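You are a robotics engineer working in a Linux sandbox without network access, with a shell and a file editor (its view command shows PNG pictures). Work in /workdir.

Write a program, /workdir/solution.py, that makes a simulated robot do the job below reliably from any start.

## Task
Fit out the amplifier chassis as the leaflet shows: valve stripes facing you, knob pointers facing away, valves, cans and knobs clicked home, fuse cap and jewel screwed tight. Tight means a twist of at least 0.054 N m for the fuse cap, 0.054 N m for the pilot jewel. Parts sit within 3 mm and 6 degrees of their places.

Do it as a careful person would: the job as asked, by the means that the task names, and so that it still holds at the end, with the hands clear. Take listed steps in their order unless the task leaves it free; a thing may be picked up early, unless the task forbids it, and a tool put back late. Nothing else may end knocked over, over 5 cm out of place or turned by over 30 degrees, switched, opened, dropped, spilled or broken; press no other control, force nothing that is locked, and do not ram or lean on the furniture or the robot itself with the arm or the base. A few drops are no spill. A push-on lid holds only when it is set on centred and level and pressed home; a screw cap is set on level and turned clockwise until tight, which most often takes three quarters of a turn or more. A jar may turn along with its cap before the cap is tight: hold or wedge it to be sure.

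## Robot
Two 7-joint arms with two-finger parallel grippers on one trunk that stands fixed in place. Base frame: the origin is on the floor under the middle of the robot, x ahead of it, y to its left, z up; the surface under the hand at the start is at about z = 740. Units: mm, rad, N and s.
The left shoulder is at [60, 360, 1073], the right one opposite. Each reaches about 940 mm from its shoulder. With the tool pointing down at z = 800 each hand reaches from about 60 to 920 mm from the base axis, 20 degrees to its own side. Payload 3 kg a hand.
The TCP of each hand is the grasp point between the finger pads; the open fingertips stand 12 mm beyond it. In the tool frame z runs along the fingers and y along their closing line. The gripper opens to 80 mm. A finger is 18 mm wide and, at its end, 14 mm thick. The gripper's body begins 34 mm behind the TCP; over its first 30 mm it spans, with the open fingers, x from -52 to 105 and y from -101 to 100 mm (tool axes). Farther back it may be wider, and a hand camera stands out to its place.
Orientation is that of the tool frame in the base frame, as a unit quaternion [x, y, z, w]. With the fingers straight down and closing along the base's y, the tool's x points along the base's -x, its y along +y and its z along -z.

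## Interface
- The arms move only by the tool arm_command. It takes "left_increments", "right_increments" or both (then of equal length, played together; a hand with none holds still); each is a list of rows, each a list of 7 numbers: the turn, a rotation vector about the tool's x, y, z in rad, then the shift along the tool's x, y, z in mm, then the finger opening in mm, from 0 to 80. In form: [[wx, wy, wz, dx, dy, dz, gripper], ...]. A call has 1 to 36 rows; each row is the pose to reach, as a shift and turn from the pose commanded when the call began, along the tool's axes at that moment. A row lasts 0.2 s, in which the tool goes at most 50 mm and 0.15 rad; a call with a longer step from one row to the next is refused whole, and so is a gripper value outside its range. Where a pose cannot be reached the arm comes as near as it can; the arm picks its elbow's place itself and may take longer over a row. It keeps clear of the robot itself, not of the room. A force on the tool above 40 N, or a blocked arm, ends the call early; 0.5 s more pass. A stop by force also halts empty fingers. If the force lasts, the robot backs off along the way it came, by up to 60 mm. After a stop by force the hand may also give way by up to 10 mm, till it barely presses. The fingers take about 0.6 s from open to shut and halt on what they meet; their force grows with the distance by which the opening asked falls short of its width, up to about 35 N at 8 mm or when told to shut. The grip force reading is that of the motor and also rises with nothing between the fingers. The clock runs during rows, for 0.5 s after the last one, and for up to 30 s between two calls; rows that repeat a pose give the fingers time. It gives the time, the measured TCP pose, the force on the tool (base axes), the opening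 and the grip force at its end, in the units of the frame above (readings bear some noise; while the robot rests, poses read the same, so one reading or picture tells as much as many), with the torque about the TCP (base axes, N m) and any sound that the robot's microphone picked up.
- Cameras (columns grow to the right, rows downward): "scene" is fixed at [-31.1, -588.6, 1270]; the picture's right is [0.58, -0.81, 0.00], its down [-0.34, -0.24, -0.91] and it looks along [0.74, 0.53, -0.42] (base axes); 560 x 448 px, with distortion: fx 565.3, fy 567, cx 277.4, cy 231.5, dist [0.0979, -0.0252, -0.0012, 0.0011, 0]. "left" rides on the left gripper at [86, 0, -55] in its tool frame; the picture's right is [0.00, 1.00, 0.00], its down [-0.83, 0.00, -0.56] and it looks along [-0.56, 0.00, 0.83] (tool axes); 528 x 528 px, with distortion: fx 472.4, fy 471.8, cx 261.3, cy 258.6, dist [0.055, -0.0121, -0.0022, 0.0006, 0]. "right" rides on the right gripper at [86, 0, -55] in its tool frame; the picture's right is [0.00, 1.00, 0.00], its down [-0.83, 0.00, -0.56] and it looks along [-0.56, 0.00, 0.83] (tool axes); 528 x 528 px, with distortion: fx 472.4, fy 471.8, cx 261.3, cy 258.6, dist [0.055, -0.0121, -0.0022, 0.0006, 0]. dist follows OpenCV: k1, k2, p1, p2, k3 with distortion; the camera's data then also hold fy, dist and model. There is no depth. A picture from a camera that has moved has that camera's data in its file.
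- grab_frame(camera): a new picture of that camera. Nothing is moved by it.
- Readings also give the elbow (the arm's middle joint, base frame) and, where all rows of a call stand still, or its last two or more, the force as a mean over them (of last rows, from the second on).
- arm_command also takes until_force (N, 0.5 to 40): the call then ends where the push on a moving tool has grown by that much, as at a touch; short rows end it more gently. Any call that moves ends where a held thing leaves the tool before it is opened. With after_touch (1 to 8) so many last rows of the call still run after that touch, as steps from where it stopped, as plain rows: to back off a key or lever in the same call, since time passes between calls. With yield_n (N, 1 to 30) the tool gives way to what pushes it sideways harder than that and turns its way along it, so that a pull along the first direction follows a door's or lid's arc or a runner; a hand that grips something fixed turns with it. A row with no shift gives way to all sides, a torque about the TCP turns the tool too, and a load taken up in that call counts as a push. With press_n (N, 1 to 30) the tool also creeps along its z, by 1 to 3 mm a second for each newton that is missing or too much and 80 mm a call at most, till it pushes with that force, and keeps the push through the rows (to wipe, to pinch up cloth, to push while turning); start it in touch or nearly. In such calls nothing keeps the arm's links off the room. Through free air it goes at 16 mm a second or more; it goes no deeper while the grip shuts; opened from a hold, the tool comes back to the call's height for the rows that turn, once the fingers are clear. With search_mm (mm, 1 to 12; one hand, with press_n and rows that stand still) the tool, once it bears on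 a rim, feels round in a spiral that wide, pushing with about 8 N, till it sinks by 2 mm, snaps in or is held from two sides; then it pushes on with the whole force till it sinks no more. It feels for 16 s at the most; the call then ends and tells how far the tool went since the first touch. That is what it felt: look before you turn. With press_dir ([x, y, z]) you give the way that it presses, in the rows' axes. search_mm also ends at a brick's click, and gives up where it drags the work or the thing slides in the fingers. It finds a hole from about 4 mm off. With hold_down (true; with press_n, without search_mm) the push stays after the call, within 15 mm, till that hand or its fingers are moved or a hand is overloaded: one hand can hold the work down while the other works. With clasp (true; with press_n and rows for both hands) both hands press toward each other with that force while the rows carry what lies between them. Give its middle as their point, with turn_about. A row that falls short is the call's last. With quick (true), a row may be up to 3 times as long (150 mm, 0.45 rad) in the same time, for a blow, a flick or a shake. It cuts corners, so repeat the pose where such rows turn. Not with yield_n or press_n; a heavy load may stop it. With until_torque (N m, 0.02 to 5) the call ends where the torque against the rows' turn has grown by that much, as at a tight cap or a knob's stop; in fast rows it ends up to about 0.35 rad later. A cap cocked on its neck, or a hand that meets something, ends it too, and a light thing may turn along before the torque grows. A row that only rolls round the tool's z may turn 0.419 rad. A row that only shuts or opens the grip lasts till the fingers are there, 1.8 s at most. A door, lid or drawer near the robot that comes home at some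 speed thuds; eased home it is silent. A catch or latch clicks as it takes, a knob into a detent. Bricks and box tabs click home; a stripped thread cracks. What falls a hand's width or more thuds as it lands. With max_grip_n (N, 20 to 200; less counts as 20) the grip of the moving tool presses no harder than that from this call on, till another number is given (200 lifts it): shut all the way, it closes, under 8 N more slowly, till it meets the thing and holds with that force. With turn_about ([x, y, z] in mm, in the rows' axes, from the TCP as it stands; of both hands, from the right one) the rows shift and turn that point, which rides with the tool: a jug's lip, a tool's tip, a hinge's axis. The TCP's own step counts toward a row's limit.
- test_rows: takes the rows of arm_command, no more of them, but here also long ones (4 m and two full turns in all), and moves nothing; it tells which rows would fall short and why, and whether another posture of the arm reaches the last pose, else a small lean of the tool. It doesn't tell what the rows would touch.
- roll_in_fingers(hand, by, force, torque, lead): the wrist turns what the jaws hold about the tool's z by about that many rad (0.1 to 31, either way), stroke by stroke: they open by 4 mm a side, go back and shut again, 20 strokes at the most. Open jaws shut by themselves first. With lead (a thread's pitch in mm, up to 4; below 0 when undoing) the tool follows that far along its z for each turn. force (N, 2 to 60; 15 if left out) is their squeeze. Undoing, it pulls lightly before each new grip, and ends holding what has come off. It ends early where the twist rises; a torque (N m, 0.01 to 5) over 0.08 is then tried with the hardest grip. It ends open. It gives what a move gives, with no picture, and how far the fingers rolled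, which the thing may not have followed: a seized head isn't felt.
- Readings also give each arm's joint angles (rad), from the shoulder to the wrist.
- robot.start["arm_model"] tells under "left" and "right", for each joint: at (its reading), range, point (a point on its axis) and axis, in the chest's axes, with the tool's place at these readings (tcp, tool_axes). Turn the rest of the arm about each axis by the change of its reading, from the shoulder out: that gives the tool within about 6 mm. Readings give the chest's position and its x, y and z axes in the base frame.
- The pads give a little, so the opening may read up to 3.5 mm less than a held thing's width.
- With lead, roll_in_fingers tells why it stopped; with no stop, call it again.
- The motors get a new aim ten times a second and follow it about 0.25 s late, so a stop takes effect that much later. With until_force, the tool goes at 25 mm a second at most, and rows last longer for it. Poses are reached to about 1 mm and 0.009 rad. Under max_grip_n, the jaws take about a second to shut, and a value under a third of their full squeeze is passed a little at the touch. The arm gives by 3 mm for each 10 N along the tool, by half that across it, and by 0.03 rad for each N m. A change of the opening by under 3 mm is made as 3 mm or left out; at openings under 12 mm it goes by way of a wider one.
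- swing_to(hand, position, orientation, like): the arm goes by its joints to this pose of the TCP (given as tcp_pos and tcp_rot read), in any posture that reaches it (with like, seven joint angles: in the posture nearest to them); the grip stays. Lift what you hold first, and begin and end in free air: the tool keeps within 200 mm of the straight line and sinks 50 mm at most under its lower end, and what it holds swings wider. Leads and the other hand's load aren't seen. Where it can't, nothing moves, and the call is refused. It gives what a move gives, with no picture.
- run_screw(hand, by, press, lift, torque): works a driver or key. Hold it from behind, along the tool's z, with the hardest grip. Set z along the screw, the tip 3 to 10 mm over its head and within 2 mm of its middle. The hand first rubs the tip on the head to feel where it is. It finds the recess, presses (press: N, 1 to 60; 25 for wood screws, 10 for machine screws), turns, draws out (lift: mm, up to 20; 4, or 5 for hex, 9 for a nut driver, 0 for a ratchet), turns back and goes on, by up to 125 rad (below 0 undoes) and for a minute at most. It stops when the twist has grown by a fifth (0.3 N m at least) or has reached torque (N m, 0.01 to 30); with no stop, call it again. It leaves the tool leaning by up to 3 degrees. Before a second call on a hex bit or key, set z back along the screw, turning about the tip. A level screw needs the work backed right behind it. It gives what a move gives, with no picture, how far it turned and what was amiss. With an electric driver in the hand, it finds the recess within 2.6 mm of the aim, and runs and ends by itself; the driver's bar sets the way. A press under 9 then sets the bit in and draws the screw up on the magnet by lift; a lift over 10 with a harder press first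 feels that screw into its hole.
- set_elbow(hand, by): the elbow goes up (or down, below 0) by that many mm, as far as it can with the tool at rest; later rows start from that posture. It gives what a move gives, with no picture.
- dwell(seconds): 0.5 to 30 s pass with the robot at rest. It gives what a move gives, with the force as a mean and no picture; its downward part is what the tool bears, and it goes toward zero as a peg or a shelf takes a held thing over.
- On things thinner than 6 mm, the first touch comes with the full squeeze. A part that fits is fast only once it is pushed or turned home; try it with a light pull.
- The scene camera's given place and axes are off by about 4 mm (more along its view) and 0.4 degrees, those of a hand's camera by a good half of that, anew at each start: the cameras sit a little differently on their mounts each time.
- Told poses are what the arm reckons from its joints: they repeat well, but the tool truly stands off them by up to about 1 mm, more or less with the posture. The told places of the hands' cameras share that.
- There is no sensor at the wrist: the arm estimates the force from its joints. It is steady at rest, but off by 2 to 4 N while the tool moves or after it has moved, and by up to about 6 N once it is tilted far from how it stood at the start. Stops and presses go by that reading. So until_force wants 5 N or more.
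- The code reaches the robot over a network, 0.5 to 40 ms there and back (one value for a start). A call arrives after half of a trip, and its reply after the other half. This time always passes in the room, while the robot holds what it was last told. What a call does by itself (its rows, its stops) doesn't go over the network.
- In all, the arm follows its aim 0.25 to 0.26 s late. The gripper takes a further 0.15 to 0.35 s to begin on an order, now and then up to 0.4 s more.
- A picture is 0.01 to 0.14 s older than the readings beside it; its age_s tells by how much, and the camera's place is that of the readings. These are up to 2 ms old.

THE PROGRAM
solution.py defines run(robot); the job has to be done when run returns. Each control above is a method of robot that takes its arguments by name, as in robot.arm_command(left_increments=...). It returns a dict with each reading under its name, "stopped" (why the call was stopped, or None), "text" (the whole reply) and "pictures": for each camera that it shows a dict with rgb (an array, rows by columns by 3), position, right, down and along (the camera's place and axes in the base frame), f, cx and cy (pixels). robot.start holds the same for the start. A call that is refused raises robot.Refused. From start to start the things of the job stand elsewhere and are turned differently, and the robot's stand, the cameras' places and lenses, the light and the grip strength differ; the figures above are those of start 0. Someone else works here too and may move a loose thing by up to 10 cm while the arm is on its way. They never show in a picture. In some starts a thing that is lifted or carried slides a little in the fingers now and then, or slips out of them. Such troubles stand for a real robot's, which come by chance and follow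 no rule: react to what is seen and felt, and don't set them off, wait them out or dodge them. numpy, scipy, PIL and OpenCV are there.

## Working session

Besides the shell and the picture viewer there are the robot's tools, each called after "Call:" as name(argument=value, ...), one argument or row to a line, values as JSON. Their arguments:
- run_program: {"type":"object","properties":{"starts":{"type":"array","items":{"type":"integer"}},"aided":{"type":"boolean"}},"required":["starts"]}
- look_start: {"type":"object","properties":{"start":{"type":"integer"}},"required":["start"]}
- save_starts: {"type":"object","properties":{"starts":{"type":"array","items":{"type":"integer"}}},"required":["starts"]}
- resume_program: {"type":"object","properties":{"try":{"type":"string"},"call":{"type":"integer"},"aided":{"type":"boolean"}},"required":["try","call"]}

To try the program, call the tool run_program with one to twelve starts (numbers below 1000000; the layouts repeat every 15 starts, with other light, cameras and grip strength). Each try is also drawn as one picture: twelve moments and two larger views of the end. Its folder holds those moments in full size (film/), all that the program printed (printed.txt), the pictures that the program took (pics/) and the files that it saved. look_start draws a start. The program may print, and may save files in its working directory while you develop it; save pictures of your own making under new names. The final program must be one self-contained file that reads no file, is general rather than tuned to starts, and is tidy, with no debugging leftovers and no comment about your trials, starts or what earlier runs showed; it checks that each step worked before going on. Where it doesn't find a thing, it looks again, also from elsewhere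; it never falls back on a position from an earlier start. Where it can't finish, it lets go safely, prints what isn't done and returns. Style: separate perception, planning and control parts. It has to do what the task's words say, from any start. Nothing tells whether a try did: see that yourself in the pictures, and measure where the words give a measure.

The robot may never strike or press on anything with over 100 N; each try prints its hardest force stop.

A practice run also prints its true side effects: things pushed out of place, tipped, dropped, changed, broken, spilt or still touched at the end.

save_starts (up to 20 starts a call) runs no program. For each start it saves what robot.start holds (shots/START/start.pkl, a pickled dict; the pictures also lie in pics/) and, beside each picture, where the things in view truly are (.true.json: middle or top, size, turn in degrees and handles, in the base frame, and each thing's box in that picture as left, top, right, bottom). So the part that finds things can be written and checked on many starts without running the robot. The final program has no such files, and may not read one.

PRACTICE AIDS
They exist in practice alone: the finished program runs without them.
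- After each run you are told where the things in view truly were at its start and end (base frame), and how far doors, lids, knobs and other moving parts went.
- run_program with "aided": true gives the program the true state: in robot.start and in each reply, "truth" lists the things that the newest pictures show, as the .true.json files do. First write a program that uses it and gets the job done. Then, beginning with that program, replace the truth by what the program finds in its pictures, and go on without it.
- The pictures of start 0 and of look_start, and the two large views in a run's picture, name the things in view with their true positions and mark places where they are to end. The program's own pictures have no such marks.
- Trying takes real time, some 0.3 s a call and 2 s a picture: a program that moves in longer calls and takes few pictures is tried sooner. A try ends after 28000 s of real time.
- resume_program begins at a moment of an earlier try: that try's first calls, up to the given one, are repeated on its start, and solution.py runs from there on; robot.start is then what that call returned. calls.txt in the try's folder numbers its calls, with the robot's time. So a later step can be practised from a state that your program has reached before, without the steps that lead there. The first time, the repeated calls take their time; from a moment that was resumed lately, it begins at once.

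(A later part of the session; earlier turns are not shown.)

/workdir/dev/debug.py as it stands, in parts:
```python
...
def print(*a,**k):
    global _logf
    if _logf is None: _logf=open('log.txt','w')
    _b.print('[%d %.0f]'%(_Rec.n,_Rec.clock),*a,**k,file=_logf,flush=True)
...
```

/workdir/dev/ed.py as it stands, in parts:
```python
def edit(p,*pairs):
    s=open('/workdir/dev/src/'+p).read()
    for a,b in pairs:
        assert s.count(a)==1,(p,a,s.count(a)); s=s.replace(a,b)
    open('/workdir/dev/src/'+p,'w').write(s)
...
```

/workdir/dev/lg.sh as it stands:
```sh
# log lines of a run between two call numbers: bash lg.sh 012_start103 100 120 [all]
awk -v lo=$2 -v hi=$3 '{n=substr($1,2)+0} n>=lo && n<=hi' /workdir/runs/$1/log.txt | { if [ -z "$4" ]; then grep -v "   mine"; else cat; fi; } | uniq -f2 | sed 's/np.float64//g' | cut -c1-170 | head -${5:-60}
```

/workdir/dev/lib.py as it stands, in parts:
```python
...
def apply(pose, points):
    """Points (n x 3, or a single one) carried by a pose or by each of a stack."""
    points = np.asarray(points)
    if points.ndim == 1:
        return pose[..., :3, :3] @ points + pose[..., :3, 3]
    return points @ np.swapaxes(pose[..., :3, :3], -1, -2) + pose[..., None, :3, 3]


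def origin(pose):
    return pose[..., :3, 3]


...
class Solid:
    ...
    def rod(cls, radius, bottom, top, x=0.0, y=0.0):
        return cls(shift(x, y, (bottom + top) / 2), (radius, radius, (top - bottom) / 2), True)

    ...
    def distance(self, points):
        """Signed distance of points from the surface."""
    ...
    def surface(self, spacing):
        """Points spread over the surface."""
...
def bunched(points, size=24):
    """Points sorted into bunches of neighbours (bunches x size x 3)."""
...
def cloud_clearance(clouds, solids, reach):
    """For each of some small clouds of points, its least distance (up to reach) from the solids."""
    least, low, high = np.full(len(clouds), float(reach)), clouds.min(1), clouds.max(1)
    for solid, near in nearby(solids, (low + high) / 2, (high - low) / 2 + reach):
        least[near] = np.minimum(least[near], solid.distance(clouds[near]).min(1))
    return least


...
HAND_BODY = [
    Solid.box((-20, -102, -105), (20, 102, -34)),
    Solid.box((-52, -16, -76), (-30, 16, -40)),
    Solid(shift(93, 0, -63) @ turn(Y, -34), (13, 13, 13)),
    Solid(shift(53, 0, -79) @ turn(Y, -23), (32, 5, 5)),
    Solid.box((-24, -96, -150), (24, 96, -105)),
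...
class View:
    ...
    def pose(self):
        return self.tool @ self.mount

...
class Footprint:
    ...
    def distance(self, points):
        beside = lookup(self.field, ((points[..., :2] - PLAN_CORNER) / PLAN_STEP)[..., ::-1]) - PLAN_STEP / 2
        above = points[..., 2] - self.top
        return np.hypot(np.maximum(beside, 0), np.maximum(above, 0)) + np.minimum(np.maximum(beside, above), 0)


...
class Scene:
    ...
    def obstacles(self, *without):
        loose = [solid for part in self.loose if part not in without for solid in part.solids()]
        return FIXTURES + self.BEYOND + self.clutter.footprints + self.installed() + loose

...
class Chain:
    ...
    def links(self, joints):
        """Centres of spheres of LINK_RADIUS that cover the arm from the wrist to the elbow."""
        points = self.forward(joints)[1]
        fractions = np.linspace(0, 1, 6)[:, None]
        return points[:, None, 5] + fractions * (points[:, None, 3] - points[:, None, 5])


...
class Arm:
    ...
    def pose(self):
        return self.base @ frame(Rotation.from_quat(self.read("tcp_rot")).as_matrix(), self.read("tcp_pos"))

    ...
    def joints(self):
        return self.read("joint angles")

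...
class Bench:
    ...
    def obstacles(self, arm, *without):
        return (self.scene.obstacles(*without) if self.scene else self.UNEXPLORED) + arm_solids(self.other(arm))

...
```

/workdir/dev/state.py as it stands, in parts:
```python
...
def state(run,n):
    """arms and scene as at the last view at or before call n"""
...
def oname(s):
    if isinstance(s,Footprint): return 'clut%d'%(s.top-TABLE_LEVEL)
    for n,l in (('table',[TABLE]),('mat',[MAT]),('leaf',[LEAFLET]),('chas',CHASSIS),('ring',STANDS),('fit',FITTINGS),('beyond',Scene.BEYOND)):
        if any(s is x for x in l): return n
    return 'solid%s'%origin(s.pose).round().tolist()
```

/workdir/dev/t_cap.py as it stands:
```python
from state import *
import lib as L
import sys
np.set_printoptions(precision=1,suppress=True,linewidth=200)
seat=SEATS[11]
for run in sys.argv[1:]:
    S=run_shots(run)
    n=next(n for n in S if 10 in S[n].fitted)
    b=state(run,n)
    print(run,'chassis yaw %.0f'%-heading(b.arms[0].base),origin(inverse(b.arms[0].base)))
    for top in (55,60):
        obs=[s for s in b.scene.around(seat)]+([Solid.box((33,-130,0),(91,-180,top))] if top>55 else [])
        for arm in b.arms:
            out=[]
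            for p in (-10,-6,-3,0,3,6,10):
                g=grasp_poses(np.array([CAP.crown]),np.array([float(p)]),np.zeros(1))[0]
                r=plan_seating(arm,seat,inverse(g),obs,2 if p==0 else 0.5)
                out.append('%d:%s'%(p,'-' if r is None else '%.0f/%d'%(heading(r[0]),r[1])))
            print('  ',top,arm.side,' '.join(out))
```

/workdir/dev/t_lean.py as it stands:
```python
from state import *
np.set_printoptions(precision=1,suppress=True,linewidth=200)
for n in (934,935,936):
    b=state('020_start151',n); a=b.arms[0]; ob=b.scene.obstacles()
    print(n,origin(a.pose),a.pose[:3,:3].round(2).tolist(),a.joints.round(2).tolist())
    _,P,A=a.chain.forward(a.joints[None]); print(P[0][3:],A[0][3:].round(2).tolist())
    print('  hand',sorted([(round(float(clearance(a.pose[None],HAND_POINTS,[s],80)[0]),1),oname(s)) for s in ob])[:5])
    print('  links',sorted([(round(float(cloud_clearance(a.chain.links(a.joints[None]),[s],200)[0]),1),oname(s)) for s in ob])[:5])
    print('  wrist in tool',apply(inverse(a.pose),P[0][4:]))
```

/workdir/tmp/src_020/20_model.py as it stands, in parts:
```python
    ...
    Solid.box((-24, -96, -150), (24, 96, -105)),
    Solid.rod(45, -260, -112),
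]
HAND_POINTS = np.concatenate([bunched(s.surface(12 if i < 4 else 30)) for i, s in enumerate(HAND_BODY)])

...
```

```bash
cd /workdir/dev; cat src/42_grasps.py; cat src/44_moves.py
```

```text
# =============================================================================
# Planning: grasps
# =============================================================================

STANDOFF = 50.0
PLAY = 12.0             # by how much the jaws are wider than a part when they come or go
CORD_HEIGHT = 10.0      # fingers that shut lower than this among clutter may catch a cord that the part hides


def hand_room(tools, opening, obstacles, enough=12.0, floor=0.0):
    """Clearance of a hand at tool poses, its body needing more than its fingers; exact only above the floor."""
    room = clearance(tools, finger_points(round(opening)), obstacles, enough)
    left = room > floor
    room[left] = np.minimum(room[left], clearance(tools[left], HAND_POINTS, obstacles, enough + 1) - 1)
    return room


def approach_room(tools, opening, obstacles, enough=12.0, floor=0.0):
    """Clearance of a hand on its straight way in to tool poses."""
    room = np.full(len(tools), enough)
    for back in (0, 10, 22, 36, STANDOFF):
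        left = room > floor
        room[left] = np.minimum(room[left], hand_room(tools[left] @ shift(z=-back), opening, obstacles, enough, floor))
    return room


def outside_hand(kind, grasps):
    return grasps[clearance(grasps, HAND_POINTS, kind.body) > 4]


@cache
def final_grasps(kind):
    """Grasps in which a part can be fitted, and the hand's camera sees its mark."""
    if kind is KNOB:
        return grasp_poses(*grid([kind.crown], (0, -12, 12, -20), np.arange(0, 360, 15)))
    rolls = (0, -12, 12, -25, 25, -38, 38) if kind in MARKED else np.arange(0, 360, 30)
    grasps = grasp_poses(*grid([kind.crown], [0], rolls))
    return np.r_[grasps, upended(kind, np.eye(4)) @ grasps] if kind is FUSE else grasps


def is_final(kind, grasp):
    """Whether a grasp is near enough to a final one."""
    station = apply(grasp, Z * PAD_MIDDLE)[2] - kind.crown
    pitch, roll = np.degrees(np.arctan2([-grasp[2, 0], grasp[0, 1]], [-grasp[2, 2], -grasp[1, 1]]))
    return not by_its_ends(inverse(grasp)) and -12 < station < 8 and (-26 if kind is KNOB else -15) < pitch < 16 and (kind.family != "valve" or abs(roll) < 50)


def plan_seating(arm, seat, grip, obstacles, floor=0.5):
    """The tool pose that best puts a part so gripped on its seat, and how far it can be screwed from there; or None."""
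    yaws = np.zeros(1) if seat.kind in MARKED else np.arange(360.0, 0.0, -5.0)
    tools = seat.pose @ turn(Z, yaws) @ inverse(grip)
    room = hand_room(tools, seat.kind.width + (PLAY if seat.fastening == SCREWED else 8), obstacles, 8)
    if room.max() < floor or not is_final(seat.kind, inverse(grip)):
        return None
    joints, strain = postures(arm, tools, obstacles, shift(z=seat.entry + 25) @ tools)
    costs = np.where(room > floor, strain + 5 / np.maximum(room, floor), np.inf)
    for stroke in (120, 90, 60, 30) if seat.fastening == SCREWED else (0,):
        window = (np.arange(len(yaws))[:, None] + np.arange(stroke // 5 + 1)) % len(yaws)
        smooth = abs(np.diff(joints[window], axis=1)).max((1, 2), initial=0) < 0.5
        worst = np.where(smooth, costs[window].max(1), np.inf)
        if worst.min() < (4 if stroke > 30 else np.inf):
            return tools[worst.argmin()], stroke
    return None


def twisting_room(tools, kind, obstacles):
    """How much room there is at tool poses to try a part's twist: for the jaws to open, and for the hand to turn on."""
    opening = kind.width + PLAY
    return np.minimum(clearance(tools, finger_points(round(opening)), obstacles, 15), 2.5 * hand_room(tools @ turn(Z, 9), opening, obstacles))


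def share_part(kind, held, visits):
    """Clearance between a hand that holds a part and then leaves, and another that comes to each of some grasps."""
    opening = kind.width + PLAY
    room = approach_room(visits, opening, hand_solids(held, opening), floor=2)
    for back in (20, STANDOFF):
        left = room > 2
        room[left] = np.minimum(room[left], hand_room(visits[left], opening, hand_solids(held @ shift(z=-back), opening), floor=2))
    return room


@cache
def relay_grasps(kind):
    """Grasps in which a long part is passed on (the final ones first), and which pairs of them go together."""
    rolls, foot = np.arange(0, 360, 45), kind.waists[0]
    others = [grasp_poses(*grid([kind.crown], (0, -90), rolls)), grasp_poses(*grid([foot], (90, 135, 180), rolls))]
    grasps = np.concatenate([final_grasps(kind), outside_hand(kind, np.concatenate(others))])
    return grasps, np.array([share_part(kind, grasp, grasps) > 3 for grasp in grasps])


def upright_attitudes(kind, grasp):
    """Tilts and poses in which a hand can leave a part on the ground so that it comes to stand."""
    righting = unit(np.cross(axis(grasp), -Z))
    for tilt in (0, 10, 20) if kind.family == "small" else (0,):
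        tilted = turn(righting, tilt)
        tilted = shift(z=-kind.lowest_line(tilted)[:, 2].min()) @ tilted
        if angle_between(axis(tilted @ grasp), -Z) < 58 and apply(tilted @ grasp, hand_points(kind.width + PLAY))[..., 2].min() > 1:
            yield tilt, tilted


def lying_attitudes(kind, grasp):
    """Tilts and poses in which a hand can lay a part down, if need be with one end raised."""
    lying = inverse(frame_along((0.3 * grasp[:3, 0] - axis(grasp)) * [1, 1, 0], Z, kind.middle))
    for tilt in (0, 12, 24):
        tilted = turn(Y, tilt * np.sign(axis(grasp)[2])) @ lying
        tilted = shift(z=-kind.lowest_line(tilted)[:, 2].min()) @ tilted
        if apply(tilted @ grasp, HAND_POINTS)[..., 2].min() > 3:
            yield tilt, tilted


class Routes:
    """For one seat: which final grasps each arm can use, and how many handovers other grasps are from them."""

    def __init__(self, arms, seat, obstacles):
        self.kind, finals = seat.kind, final_grasps(seat.kind)
        tried = finals if seat.kind in MARKED else finals[:1]
        self.usable = {arm.side: np.resize([bool(plan_seating(arm, seat, inverse(grasp), obstacles, 2)) for grasp in tried], len(finals))
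                       for arm in arms}
        self.by_hand = seat.kind.family != "small"
        if self.by_hand:
            self.grasps, pairs = relay_grasps(seat.kind)
            self.steps = {side: np.r_[np.where(usable, 0.0, np.inf), np.full(len(self.grasps) - len(finals), np.inf)]
                          for side, usable in self.usable.items()}
            for side, other in [("left", "right"), ("right", "left")] * 3:
                self.steps[side] = np.minimum(self.steps[side], 1 + np.where(pairs, self.steps[other], np.inf).min(1))

    def visits(self, guest, held):
        """Grasps for the guest to take over a held part, the best first, and the handovers that they cost."""
        room = share_part(self.kind, held, self.grasps)
        cost = np.where(room > 3, 1 + self.steps[guest.side] + 1 / np.maximum(room, 3), np.inf) + np.arange(len(room)) / 1000
        order = np.argsort(cost)[:np.isfinite(cost).sum()]
        return self.grasps[order], cost[order]

    def effort(self, arm, guest, part, grasp):
        """Roughly how many changes of grip lie between picking a part in this grasp and fitting it."""
        known, askew = part.marked or self.kind not in MARKED, gap(final_grasps(self.kind), grasp)[1]
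        if known and is_final(self.kind, grasp) and self.usable[arm.side][askew.argmin()]:
            return askew.min() / 20
        if not self.by_hand:
            changes = [first + tilt / 20 for first, attitudes in ((1.5, upright_attitudes), (4, lying_attitudes))
                       for tilt, _ in itertools.islice(attitudes(self.kind, grasp), 1)]
            return min(changes, default=9)
        guesses = [0] if known else (0, 50, -50)
        return np.mean([min(self.visits(guest, turn(Z, -guess) @ grasp)[1].min(initial=9), 9) for guess in guesses])


def pick_grasps(part, skews):
    """Grasps from above for a part as it lies or stands, and how much less sure each is than the best.

    Jaws that come skewed turn the part square to themselves as they shut."""
    kind = part.kind
    up = inverse(part.pose)[:3, :3] @ Z
    facing_up = np.degrees(np.arctan2(up[1], up[0]))
    if kind.family == "small":
        pitches, backs = (12, 20, 28, 36, 44, 52, 62, 75, 90, 105, 120), (0, 2.5, 5.5)
    else:
        pitches, backs = (30, 45, 60, 75, 90, 105, 120, 135), (0, 3, 6.9 if kind is FUSE else 5.5)
    if stands(part.pose):
        rolls = np.arange(0, 360, 30 if kind in (CAP, JEWEL) else 15)
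        stations, pitches = [kind.crown, kind.crown + 5, *[w for w in kind.waists if w > 40]], [0, *pitches[:6]]
    else:
        rolls, stations = facing_up + np.arange(-40, 41, 10), kind.waists
    station, pitch, roll, back, skew, mirrored = grid(stations, pitches, rolls, backs, skews, (0, 1))
    grasps = grasp_poses(station, pitch * (1 - 2 * mirrored), roll + 180 * mirrored) @ shift(z=-back) @ turn(Z, skew)
    if on_its_head(part.pose):
        grasps = upended(kind, np.eye(4)) @ grasps
    lean = angle_between(axis(part.pose @ grasps), -Z)
    sideways = np.degrees(np.arcsin(np.clip(abs((part.pose @ grasps)[:, 2, 1]), 0, 1)))
    overhang = np.maximum(abs(station - kind.length / 2) - (kind.length / 2 - 14), 0) * (kind.length > 60)
    doubt = back / 3.5 + abs(skew) / 8 + (lean / 50) ** 2 + sideways / 25 + overhang / 6 + 0.8 * (stands(part.pose) & (station > kind.crown))
    keep = (lean < 62) & ~((pitch == 0) & (mirrored == 1)) & ~(stands(part.pose) & (station + back > kind.crown + 6.5))
    keep[keep] = clearance(grasps[keep], HAND_POINTS, kind.body) > 4
    return grasps[keep], doubt[keep]


@dataclass
class Pick:
    arm: object
    part: Part
    grasp: np.ndarray
    opening: float
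    cost: float
    effort: float


def clear_grasps(part, obstacles, skews=(0,)):
    """The grasps for which the hand has room, the surest first, with their openings and costs."""
    grasps, doubt = pick_grasps(part, skews)
    tools = part.pose @ grasps
    ground = [solid for solid in obstacles if solid in (TABLE, MAT)]
    others = [solid for solid in obstacles if solid not in ground and solid.distance(part.middle[None])[0] < 330]
    if any(isinstance(solid, Footprint) and solid.distance(part.middle[None])[0] < part.kind.length / 2 + 10 for solid in others):
        doubt = doubt + 1.5 * (CORD_HEIGHT - clearance(tools, finger_points(round(part.kind.width)), [TABLE], CORD_HEIGHT))
    shuts = clearance(tools, finger_points(round(part.kind.width)), others + ground, 1) > 0
    costs, openings = np.full(len(grasps), np.inf), np.zeros(len(grasps))
    for play in (14, 9, 5):
        opening, left = part.kind.width + play, np.flatnonzero(shuts & (costs > doubt + 6 / (play / 2)))
        above = hand_room(tools[left], opening, ground, 4)
        left, above = left[above > 0.6], above[above > 0.6]
        room = np.minimum(approach_room(tools[left], opening, others, 7, 0.8), play / 2 - 11 * abs(grasps[left, 2, 1]))
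        cost = np.where(room > 0.8, doubt[left] + 6 / np.maximum(room, 0.8) + 1 / (above + 0.5), np.inf)
        better = cost < costs[left]
        costs[left[better]], openings[left[better]] = cost[better], opening
    order = np.argsort(costs)[:np.isfinite(costs).sum()]
    return grasps[order], openings[order], costs[order]


def end_grasps(part, obstacles):
    """Grasps from above that take a small lying part by its ends or corners, with their openings and costs."""
    kind, others = part.kind, [solid for solid in obstacles if solid not in (TABLE, MAT)]
    yaw, lean, back = grid(np.add.outer((90, 270), np.arange(-50, 51, 10)).ravel(), (0, -15, 15, -30, 30), (0, 2.5, 5))
    tools = frame_along(Z, axis(part.pose), part.middle) @ turn(Z, yaw) @ turn(Y, lean) @ FLIP @ shift(z=-PAD_MIDDLE - back)
    opening = np.hypot(kind.length, kind.width) + 4
    room = np.min([approach_room(tools, opening, others, 7), hand_room(tools, kind.width, others), 3 * hand_room(tools, opening, [TABLE, MAT])], 0)
    costs = 6 / np.maximum(room, 1) + back / 3.5 + abs(lean) / 30 + 2 * abs(np.sin(2 * np.radians(yaw)))
    grasps = inverse(part.pose) @ tools
    keep = (room > 1) & [by_its_ends(grip) for grip in inverse(grasps)]
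    return grasps[keep], np.full(keep.sum(), opening), costs[keep]


def plan_pick(arms, part, obstacles, effort):
    """The best way for either arm to pick a part up, or None."""
    found = clear_grasps(part, obstacles)
    if found[2].min(initial=np.inf) > 7 and not stands(part.pose):
        found = clear_grasps(part, obstacles, (0, -12, 12))
    found = [column[:250] for column in found]
    if found[2].min(initial=np.inf) > 7 and not stands(part.pose) and part.kind.family == "small":
        found = map(np.concatenate, zip(found, end_grasps(part, obstacles)))
    grasps, openings, costs = found
    if not len(grasps):
        return None
    tools, best = part.pose @ grasps, None
    for arm, guest in (arms, arms[::-1]):
        total = costs + 0.6 * postures(arm, tools, obstacles, tools @ shift(z=-STANDOFF), shift(z=STANDOFF) @ tools)[1]
        for i in np.argsort(total)[:None if part.kind.family == "small" else 60]:
            if total[i] < (best.cost if best else np.inf):
                changes = effort(arm, guest, part, grasps[i])
                if best is None or total[i] + 1.2 * changes < best.cost:
                    best = Pick(arm, part, grasps[i], openings[i], total[i] + 1.2 * changes, changes)
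    return best


# =============================================================================
# Planning: lifting, dragging and setting down
# =============================================================================

def inset(points, level):
    """How far points lie inside the outline of what has its top at this level."""
    support = min(SUPPORTS, key=lambda solid: abs(origin(solid.pose)[2] + solid.half[2] - level))
    return (support.half[:2] - abs(points - origin(support.pose))[..., :2]).min(-1)


def plan_lift(arm, obstacles):
    """The way up for a part just taken: straight, but out from under what overhangs it and in from the table's edge."""
    part, (distances, headings, heights) = arm.part, grid((0, 20, 40, 70), np.arange(0, 360, 30), (7, 22))
    keep = ((distances > 0) | (headings == 0)) & ((heights > 20) | ~stands(part.pose) | (part.kind.family == "small"))
    asides, out = circle(distances[keep, None], headings[keep]), heights[keep, None] * Z
    corners = np.stack([0 * out, out, asides + out + 8 * Z, asides + 70 * Z], 1)
    ways = shift(*np.moveaxis(corners, -1, 0)) @ arm.pose
    legs = blend(ways[:, 1:3, None], ways[:, 2:, None], np.linspace(0, 1, 11))
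    hand, load = hand_points(part.kind.width), apply(part.grip, part.kind.points)
    hand_gap, load_gap, overhead = (clearance(legs.reshape(-1, 4, 4), points, solids, 10).reshape(legs.shape[:3])
                                    for points, solids in ((hand, obstacles), (load, obstacles), (np.r_[hand, load], [LEAFLET])))
    squeeze = np.maximum(4 - overhead[:, 1].min(1), 0) + sum(np.maximum(min(room[0, 0, 0] - 1, enough) - room.min((1, 2)), 0)
                                                             for room, enough in ((hand_gap, 6), (load_gap, 4)))
    brink = np.maximum(TABLE_EDGE + 100 - (part.middle + asides)[:, 0], 0)
    order = np.argsort(length(asides) / 25 + out[:, 2] / 50 + 3 * squeeze + brink / 10)
    return next((ways[i] for i in order if arm.chain.follow(np.concatenate([ways[i, :1], *legs[i]]), arm.joints) is not None), ways[0])


def free_drags(part, obstacles):
    """Moves (along and across its axis) that a part can make on the ground, the shortest first, and their frame."""
    about = frame_along(Z, axis(part.pose), part.middle)
    distances, level, moves = np.arange(0.0, 170.0, 4.0), ground_level(part.middle), []
    for direction in circle(1, np.add.outer((0, 180), (0, -7, 7, -15, 15, -30, 30, -60, 60, 90)).ravel()):
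        steps = distances[:, None] * (about[:3, :3] @ direction)
        room = clearance(shift(*(steps + 2.5 * Z).T) @ part.pose, part.kind.points, obstacles, 5)
        inside = inset(part.middle + steps, level)
        free = np.logical_and.accumulate((room > min(room[0], 0) - 1.5) & (inside > min(inside[0], 18) - 1))
        moves += [distances[i] * direction for i in (3, 5, 8, 11, 15, 20, 26, 33, 42) if free[i]]
    return sorted(moves, key=lambda move: length(move * [1, 1.6, 0])), about


def plan_drag(arms, part, obstacles):
    """How to drag a part with the shut fingers to where it can be picked: an arm and tool poses, or None.

    Across its axis the part rolls, and goes half as far as the fingers: so it is moved only a little at a time."""
    moves, about = free_drags(part, obstacles)
    best_cost, best = np.inf, None
    for move in moves:
        cost = length(move) / 25
        if cost > best_cost - 1.5:
            break
        cost += clear_grasps(Part(part.kind, shift(*about[:3, :3] @ move) @ part.pose), obstacles)[2].min(initial=np.inf)
        if cost < best_cost:
            whole = move * min(1, 13 / max(abs(move[1]), 1e-6))
            strokes = (plan_drag_stroke(arms, part, about, share * whole, obstacles) for share in (1, 0.6, 0.3) if share * length(whole) > 9)
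            stroke = next(filter(None, strokes), None)
            best_cost, best = (cost, stroke) if stroke else (best_cost, best)
    return best


def plan_drag_stroke(arms, part, about, move, obstacles):
    """The arm that best drags a part by this move, and its poses at the start and at the end; or None."""
    shares = np.array([0, -0.25, 0.25, *(part.kind is FUSE) * [-0.45, 0.45, -0.6, 0.6]])
    offset, yaw, lean = grid(shares * part.kind.length, np.arange(0, 360, 15), (0, -20, 20))
    spots = apply(part.pose, part.kind.middle + offset[:, None] * Z) + Z * part.kind.width / 2 - about[:3, 1] * move[1] / 2
    starts = shift(*spots.T) @ turn(Z, yaw) @ turn(Y, lean) @ FLIP @ shift(z=-12)
    travel = about[:3, :3] @ (move * [1, 2, 0])
    room = np.min([hand_room(shift(*travel * done) @ starts, 0, obstacles) for done in np.linspace(0, 1, 5)], 0)
    cost = 12 / np.maximum(room, 0.1) + abs(offset) / 15 + abs(lean) / 20
    best_cost, best, starts, cost = np.inf, None, starts[room > 2], cost[room > 2]
    for arm in arms if len(starts) else ():
        total = cost + postures(arm, starts, obstacles, shift(z=STANDOFF) @ starts, shift(*travel) @ starts)[1]
        if total.min() < best_cost:
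            best_cost, best = total.min(), (arm, starts[total.argmin()], shift(*travel) @ starts[total.argmin()])
    return best


def resting_poses(part, obstacles):
    """Ways to leave the held part, the handiest first: upright if the grip allows it, lying, or with one end raised.

    Each is a stack of poses in the open, with their costs."""
    kind, tool = part.kind, inverse(part.grip)
    others = [solid for solid in obstacles if solid not in (TABLE, MAT)]
    spots = np.stack(grid(np.arange(-140, 221, 20), np.arange(-340, 341, 20), [MAT_LEVEL]), -1)
    spots = spots[cloud_clearance(spots[:, None] + 12 * Z, others, 50) > kind.width / 2 + 12]
    yaws = turn(Z, np.arange(0, 360, 30))

    def spread(attitude):
        poses = (shift(*spots.T)[:, None] @ yaws @ attitude).reshape(-1, 4, 4)
        room = np.minimum(clearance(poses, kind.points, others, 70), inset(apply(poses, [0 * Z, kind.length * Z]), MAT_LEVEL).min(1) + 5)
        return poses[room > 12], 40 / room[room > 12]

    for _, attitude in upright_attitudes(kind, tool):
        holders = holder_poses(kind)
        if len(holders):
            holders = holders[clearance(shift(z=18) @ holders, kind.points, obstacles) > 1]
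            yield (holders[:, None] @ yaws).reshape(-1, 4, 4), np.zeros(len(yaws) * len(holders))
        else:
            yield spread(attitude)
    for _, attitude in lying_attitudes(kind, tool):
        yield spread(attitude)


def plan_set_down(arm, arms, obstacles, effort):
    """The pose at which the held part is best left to be picked up again (if effort is given), or None."""
    part, others = arm.part, [solid for solid in obstacles if solid not in (TABLE, MAT)]
    for poses, costs in resting_poses(part, obstacles):
        tools = poses @ inverse(part.grip)
        clear = clearance(tools, HAND_POINTS, [TABLE, MAT], 6) > 3
        clear[clear] = clearance(tools[clear], finger_points(round(part.kind.width + PLAY)), [MAT], 2) > -4
        clear[clear] = approach_room(tools[clear], part.kind.width + PLAY, others, floor=5) > 5
        if clear.any():
            poses, tools = poses[clear], tools[clear]
            costs = costs[clear] + postures(arm, tools, obstacles, shift(z=STANDOFF) @ tools, tools @ shift(z=-STANDOFF))[1]
            if np.isfinite(costs).any():
                return best_to_pick(part, poses, costs, arms, obstacles, effort) if effort else poses[costs.argmin()]
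    return None


def best_to_pick(part, poses, costs, arms, obstacles, effort):
    """Of some cheap and unlike poses for a part, the one from which it is best picked up again."""
    best_cost, best = np.inf, None
    for _ in range(12):
        i = costs.argmin()
        if not np.isfinite(costs[i]) or best_cost < 4:
            break
        pick = plan_pick(arms, Part(part.kind, poses[i], marked=part.marked), obstacles, effort)
        total = pick.cost + 2 * pick.effort if pick else 50
        if total < best_cost:
            best_cost, best = total, poses[i]
        distances, angles = gap(poses[i], poses)
        costs = np.where(angles < 50, costs + np.where(distances < 120, np.inf, 3), costs)
    return best
```

```bash
cd /workdir/dev; cat src/00_head.py src/10_geometry.py
```

```text
"""Fits out the valve amplifier chassis in the order of its leaflet.

The hand cameras are calibrated on the chassis, the loose parts are found by
fitting their shapes to the pictures, and each part is brought into a grip from
above (by passing it from hand to hand, or by standing it up) before it is
pressed or screwed home.  Lengths are in mm, angles in degrees unless they are
joint angles, and a pose is a 4 x 4 matrix; most functions also take stacks.
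"""
import itertools
from dataclasses import dataclass, field
from functools import cache, cached_property

import cv2
import numpy as np
from scipy import ndimage
from scipy.optimize import least_squares
from scipy.spatial.transform import Rotation


# =============================================================================
# Geometry
# =============================================================================

X, Y, Z = np.eye(3)


def length(vectors):
    return np.linalg.norm(vectors, axis=-1)


def unit(vectors):
    vectors = np.asarray(vectors, float)
    return vectors / np.maximum(length(vectors), 1e-9)[..., None]


def wrap(degrees):
    return (degrees + 180) % 360 - 180


def angle_between(a, b):
    return np.degrees(np.arccos(np.clip(np.sum(unit(a) * unit(b), -1), -1, 1)))


def grid(*values):
    """Every combination of the values, as one flat array for each argument."""
    return [g.ravel().astype(float) for g in np.meshgrid(*values, indexing="ij")]


def rotation(vectors):
    """Rotation matrices of rotation vectors (rad)."""
    vectors = np.array(vectors, float)
    return Rotation.from_rotvec(vectors.reshape(-1, 3)).as_matrix().reshape(vectors.shape + (3,))


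def rotation_vector(poses):
    """Rotation vectors (rad) of poses or rotation matrices."""
    matrices = np.array(poses[..., :3, :3])
    return Rotation.from_matrix(matrices.reshape(-1, 3, 3)).as_rotvec().reshape(matrices.shape[:-1])


def frame(axes, origin):
    axes, origin = np.asarray(axes, float), np.asarray(origin, float)
    pose = np.zeros(np.broadcast_shapes(axes.shape[:-2], origin.shape[:-1]) + (4, 4))
    pose[..., :3, :3], pose[..., :3, 3], pose[..., 3, 3] = axes, origin, 1
    return pose


def frame_along(z_axis, x_hint, origin):
    """The pose with this z axis whose x axis is nearest to the hint."""
    z_axis, x_hint = np.broadcast_arrays(unit(z_axis), x_hint)
    y_axis = unit(np.cross(z_axis, x_hint + np.array([1e-6, 2e-6, 0])))
    return frame(np.stack([np.cross(y_axis, z_axis), y_axis, z_axis], -1), origin)


def shift(x=0.0, y=0.0, z=0.0):
    return frame(np.eye(3), np.stack(np.broadcast_arrays(x, y, z), -1))


def turn(axis, degrees):
    return frame(rotation(np.radians(degrees)[..., None] * axis), np.zeros(3))


def nudge(six):
    """The pose of a shift (first three numbers) and a turn (last three, degrees)."""
    six = np.asarray(six, float)
    return frame(rotation(np.radians(six[..., 3:])), six[..., :3])


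def inverse(pose):
    axes = np.swapaxes(pose[..., :3, :3], -1, -2)
    return frame(axes, -(axes @ pose[..., :3, 3:])[..., 0])


def apply(pose, points):
    """Points (n x 3, or a single one) carried by a pose or by each of a stack."""
    points = np.asarray(points)
    if points.ndim == 1:
        return pose[..., :3, :3] @ points + pose[..., :3, 3]
    return points @ np.swapaxes(pose[..., :3, :3], -1, -2) + pose[..., None, :3, 3]


def origin(pose):
    return pose[..., :3, 3]


def axis(pose):
    return pose[..., :3, 2]


def heading(pose):
    return np.degrees(np.arctan2(pose[..., 1, 0], pose[..., 0, 0]))


def gap(a, b):
    """How far two poses lie apart: distance and angle."""
    step = inverse(a) @ b
    return length(origin(step)), np.degrees(length(rotation_vector(step)))


def blend(a, b, fractions):
    """Poses on the straight way from a to b."""
    step, fractions = inverse(a) @ b, np.asarray(fractions)[..., None]
    return a @ frame(rotation(fractions * rotation_vector(step)), fractions * origin(step))


class Solid:
    """A box, or a cylinder along its z axis, given by the pose of its middle and its half sizes."""

    def __init__(self, pose, half, cylinder=False):
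        self.pose, self.half, self.cylinder = pose, np.array(half, float), cylinder
        self.back = inverse(pose)
        self.bounds = origin(pose) + np.outer([-1, 1], abs(pose[:3, :3]) @ self.half)

    @classmethod
    def box(cls, low, high):
        low, high = np.array(low, float), np.array(high, float)
        return cls(shift(*(low + high) / 2), abs(high - low) / 2)

    @classmethod
    def rod(cls, radius, bottom, top, x=0.0, y=0.0):
        return cls(shift(x, y, (bottom + top) / 2), (radius, radius, (top - bottom) / 2), True)

    def at(self, pose):
        return Solid(pose @ self.pose, self.half, self.cylinder)

    def distance(self, points):
        """Signed distance of points from the surface."""
        local = abs(points @ self.back[:3, :3].T + self.back[:3, 3])
        if self.cylinder:
            over = [np.hypot(local[..., 0], local[..., 1]) - self.half[0], local[..., 2] - self.half[2]]
        else:
            over = [local[..., i] - self.half[i] for i in range(3)]
        return np.sqrt(sum(np.maximum(o, 0) ** 2 for o in over)) + np.minimum(np.maximum.reduce(over), 0)

    def blocks(self, eye, points):
        """Which points the solid hides from an eye."""
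        start = apply(self.back, eye)
        way = points @ self.back[:3, :3].T + self.back[:3, 3] - start + 1e-9
        enter, leave = np.zeros(way.shape[:-1]), np.ones(way.shape[:-1])
        for i in (2,) if self.cylinder else (0, 1, 2):
            a, b = (-self.half[i] - start[i]) / way[..., i], (self.half[i] - start[i]) / way[..., i]
            enter, leave = np.maximum(enter, np.minimum(a, b)), np.minimum(leave, np.maximum(a, b))
        if self.cylinder:
            square = np.sum(way[..., :2] ** 2, -1)
            middle = -(way[..., :2] @ start[:2]) / square
            root = np.sqrt(np.maximum(middle ** 2 - (start[:2] @ start[:2] - self.half[0] ** 2) / square, 0))
            enter, leave = np.maximum(enter, middle - root), np.minimum(leave, middle + root)
        return enter < leave

    def surface(self, spacing):
        """Points spread over the surface."""
        ticks = [np.linspace(-h, h, int(np.ceil(2 * h / spacing)) + 1) for h in self.half]
        if self.cylinder:
            count = max(int(2 * np.pi * self.half[0] / spacing), 8)
            angles, heights = grid(np.arange(count) * 2 * np.pi / count, ticks[2])
            points = np.c_[self.half[0] * np.cos(angles), self.half[0] * np.sin(angles), heights]
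            points = np.r_[points, [Z * self.half[2], -Z * self.half[2]]]
        else:
            points = np.stack(grid(*ticks), -1)
            points = points[np.any(abs(points) > self.half - 1e-6, axis=1)]
        return apply(self.pose, points)


def bunched(points, size=24):
    """Points sorted into bunches of neighbours (bunches x size x 3)."""
    if len(points) <= size:
        return np.resize(points, (1, size, 3))
    points = points[np.argsort(points[:, np.ptp(points, axis=0).argmax()])]
    half = size * ((len(points) + size - 1) // size // 2)
    return np.r_[bunched(points[:half]), bunched(points[half:])]


def nearby(solids, middles, halves):
    """Each solid that may reach into some of a stack of boxes, and the indices of those boxes."""
    bounds = np.reshape([solid.bounds for solid in solids], (-1, 2, 3, 1))
    near = np.all((bounds[:, 0] < (middles + halves).T) & (bounds[:, 1] > (middles - halves).T), 1)
    return [(solids[i], np.flatnonzero(near[i])) for i in np.flatnonzero(near.any(1))]


def cloud_clearance(clouds, solids, reach):
    """For each of some small clouds of points, its least distance (up to reach) from the solids."""
    least, low, high = np.full(len(clouds), float(reach)), clouds.min(1), clouds.max(1)
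    for solid, near in nearby(solids, (low + high) / 2, (high - low) / 2 + reach):
        least[near] = np.minimum(least[near], solid.distance(clouds[near]).min(1))
    return least


def clearance(poses, bunches, solids, reach=40.0):
    """For each pose, the least distance (up to reach) of the bunched points that it carries from the solids."""
    if len(poses) > 600:
        return np.concatenate([clearance(some, bunches, solids, reach) for some in np.array_split(poses, len(poses) // 300)])
    middles, points = bunches.mean(1), bunches.reshape(-1, 3).T.copy()
    radii, low, high = length(bunches - middles[:, None]).max(1), points.min(1), points.max(1)
    least = np.full(len(poses), float(reach))
    for solid, near in nearby(solids, apply(poses, (low + high) / 2), abs(poses[:, :3, :3]) @ (high - low) / 2 + reach):
        rough = solid.distance(apply(poses[near], middles))
        pose, bunch = np.nonzero(rough - radii < np.minimum(least[near], (rough + radii).min(1))[:, None])
        if len(pose):
            np.minimum.at(least, near[pose], solid.distance(apply(poses[near[pose]], bunches[bunch])).min(1))
    return least
```

```bash
cd /workdir/dev; export OMP_NUM_THREADS=1; cat > t_lean2.py <<'EOF'
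from state import *
np.set_printoptions(precision=1,suppress=True,linewidth=200)
for run,ns in (('020_start151',(933,934,935,936)),):
  for n in ns:
    b=state(run,n); a=b.arms[0]; ob=b.scene.obstacles()
    print(n,a.side,origin(a.pose),a.pose[:3,:3].round(2).tolist(),a.joints.round(2).tolist())
    for i,s in enumerate(HAND_BODY):
        P=s.surface(3)
        w=apply(a.pose,P)
        d=np.array([o.distance(w) for o in ob]); k,j=np.unravel_index(d.argmin(),d.shape)
        print('   solid',i,round(d.min(),1),oname(ob[k]),P[j],w[j])
    print('  links',sorted([(round(float(cloud_clearance(a.chain.links(a.joints[None]),[s],200)[0]),1),oname(s)) for s in ob])[:3])
EOF
python3 t_lean2.py; bash lg.sh 020_start151 925 945 all | cut -c1-260 | head -60
```

```text
933 right [  61.1 -318.   -16.7] [[-0.22, -0.95, -0.19], [-0.74, 0.3, -0.61], [0.64, 0.01, -0.77]] [0.57, 0.6, -0.37, 2.1, -0.48, 0.92, -0.65]
   solid 0 38.0 chas [ -20.   54. -105.] [  34.5 -223.3   51.7]
   solid 1 33.8 mat [-52. -16. -40.] [  95.9 -260.1  -19.2]
   solid 2 129.9 mat [ 75.  -13.  -59.5] [  68.3 -340.8   76.9]
   solid 3 90.1 chas [ 25.5   5.  -96.1] [  69.4 -276.7   73.6]
   solid 4 16.8 chas [ -24.   54. -141.] [  42.5 -198.4   76.8]
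   solid 5 8.6 chas [ -40.2   20.3 -144.6] [  79.  -194.4   69. ]
  links [(129.1, 'chas'), (140.3, 'chas'), (155.4, 'solid[62.0, -84.0, 67.0]')]
934 right [  59.8 -317.   -16.6] [[-0.23, -0.96, -0.18], [-0.73, 0.3, -0.61], [0.64, -0.01, -0.77]] [0.58, 0.6, -0.37, 2.11, -0.48, 0.91, -0.64]
   solid 0 37.6 chas [ -20.   51. -105.] [  35.1 -223.    51.1]
   solid 1 33.5 ring [-52.  16. -40.] [  63.9 -249.6  -19.1]
   solid 2 130.0 mat [ 75.   13.  -59.5] [  41.  -331.8   77. ]
   solid 3 88.9 chas [ 25.5   5.  -96.1] [  66.8 -275.5   73.6]
   solid 4 16.2 chas [ -24.   51. -141.] [  42.6 -198.1   76.3]
   solid 5 7.1 chas [ -41.4   17.6 -144.6] [  79.3 -193.    68.1]
  links [(129.1, 'chas'), (140.0, 'chas'), (155.9, 'solid[62.0, -84.0, 67.0]')]
935 right [  61.  -317.6  -33. ] [[-0.23, -0.95, -0.19], [-0.73, 0.3, -0.61], [0.64, -0.0, -0.77]] [0.57, 0.64, -0.36, 2.09, -0.48, 0.89, -0.63]
   solid 0 26.2 ring [-20.  51. -34.] [  23.3 -267.   -19.8]
   solid 1 17.5 mat [-52.  16. -40.] [  65.2 -250.2  -35.5]
   solid 2 113.7 mat [ 75.   13.  -59.5] [  42.5 -332.4   60.7]
   solid 3 89.1 chas [ 25.5   5.  -96.1] [  68.3 -276.1   57.2]
   solid 4 6.4 chas [ -24.   54. -150.] [  43.  -192.3   66.9]
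   solid 5 0.2 chas [ -37.1   25.5 -156.4] [  74.5 -187.2   63.6]
  links [(114.5, 'chas'), (125.7, 'chas'), (148.6, 'solid[62.0, -84.0, 67.0]')]
936 right [  63.6 -316.8  -34.4] [[-0.24, -0.95, -0.18], [-0.74, 0.3, -0.61], [0.63, -0.01, -0.77]] [0.57, 0.65, -0.36, 2.09, -0.48, 0.88, -0.63]
   solid 0 24.1 ring [-20.  54. -34.] [  22.9 -265.4  -21.4]
   solid 1 16.5 mat [-52.  16. -40.] [  67.9 -249.5  -36.5]
   solid 2 112.0 mat [ 75.   13.  -59.5] [  44.1 -332.    59. ]
   solid 3 88.7 chas [ 25.5   5.  -96.1] [  70.1 -275.7   56.1]
   solid 4 5.2 chas [ -24.   54. -150.] [  44.7 -192.    65.9]
   solid 5 -0.1 chas [ -37.1   25.5 -156.4] [  76.2 -186.9   62.9]
  links [(112.4, 'chas'), (123.8, 'chas'), (147.1, 'solid[62.0, -84.0, 67.0]')]
[926 1694] descent short 0.5
[927 1695] take right pointer knob opening 21.6
[929 1696] grip right 1 agree 0.55 moved [ 1.4 -0.   0.1] 2.6 deg s13 p-49 r44
[929 1696]    mine pointer [ 119.7 -301.5   27.7] ax [0.48, -0.87, 0.09] mk -145
[931 1702] grip right 1 agree 0.60 moved [ 0.6 -0.  -0.5] 0.2 deg s12 p-50 r43
[931 1702]    mine pointer [  59.7 -320.7   -6.7] ax [-0.06, -0.17, 0.98] mk -151
[935 1706]    >> arm_command ['the right wrist leant on something, up to 12 N', 'stopped in row 8 (right hand): the arm was blocked; the commanded pose is now the measure
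[936 1707]    >> arm_command ['the right wrist leant on something, up to 27 N']
[937 1708]    >> arm_command ['the right wrist leant on something, up to 28 N', 'stopped in row 1 (right hand): the arm was blocked (hand on something outside); the comma
[942 1718] elbow right rise 13 off [0.08, 0.0, -0.1, -0.0, 0.06, 0.0, -0.04] moved [0.95, 0.19]
[943 1718]    mine pointer [  62.9 -316.3  -44. ] ax [-0.0, -0.0, 1.0] mk -150
[943 1718] PICK ('right', 's13 p-12 r-15', (36.3), 'cost 1.4 effort 0.0')
```

```bash
cd /workdir/dev; export OMP_NUM_THREADS=1; PYTHONPATH=. python3 - <<'EOF'
from ed import *
edit('20_model.py',("Solid.rod(45, -260, -112),","Solid.rod(47, -260, -112),"),("HAND_POINTS = np.concatenate([bunched(s.surface(12 if i < 4 else 30)) for i, s in enumerate(HAND_BODY)])","HAND_POINTS = np.concatenate([bunched(solid.surface(12)) for solid in HAND_BODY])"))
EOF
python3 build.py lib; python3 t_lean.py | grep -E "^9|hand"; time python3 t_cap.py 019_start139 | tail -20; cat runmock.sh; nproc
```

```text
934 [  59.8 -317.   -16.6] [[-0.23, -0.96, -0.18], [-0.73, 0.3, -0.61], [0.64, -0.01, -0.77]] [0.58, 0.6, -0.37, 2.11, -0.48, 0.91, -0.64]
  hand [(6.1, 'chas'), (16.0, 'chas'), (33.5, 'ring'), (33.9, 'mat'), (34.1, 'chas')]
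935 [  61.  -317.6  -33. ] [[-0.23, -0.95, -0.19], [-0.73, 0.3, -0.61], [0.64, -0.0, -0.77]] [0.57, 0.64, -0.36, 2.09, -0.48, 0.89, -0.63]
  hand [(0.4, 'chas'), (6.1, 'chas'), (17.5, 'mat'), (26.3, 'ring'), (29.5, 'table')]
936 [  63.6 -316.8  -34.4] [[-0.24, -0.95, -0.18], [-0.74, 0.3, -0.61], [0.63, -0.01, -0.77]] [0.57, 0.65, -0.36, 2.09, -0.48, 0.88, -0.63]
  hand [(1.1, 'chas'), (5.5, 'chas'), (16.5, 'mat'), (24.1, 'ring'), (28.5, 'table')]
019_start139 chassis yaw -2 [612.2  36.6 805.2]
   55 right -10:- -6:-120/30 -3:-120/30 0:-125/30 3:-125/30 6:-125/30 10:-125/30
   55 left -10:- -6:-120/30 -3:-120/30 0:-125/30 3:-125/30 6:-125/30 10:-125/30
   60 right -10:- -6:- -3:-120/30 0:-125/30 3:-125/30 6:-125/30 10:-125/30
   60 left -10:- -6:- -3:-120/30 0:-125/30 3:-125/30 6:-125/30 10:-125/30
# runmock.sh SEED SLIP layouts...
export OMP_NUM_THREADS=1; s=$1; p=$2; shift; shift; echo "$@" | tr ' ' '\n' | xargs -P2 -I{} python3 mock.py {} $s $p 2>&1
1
real	0m2.737s
user	0m2.590s
sys	0m0.149s
```

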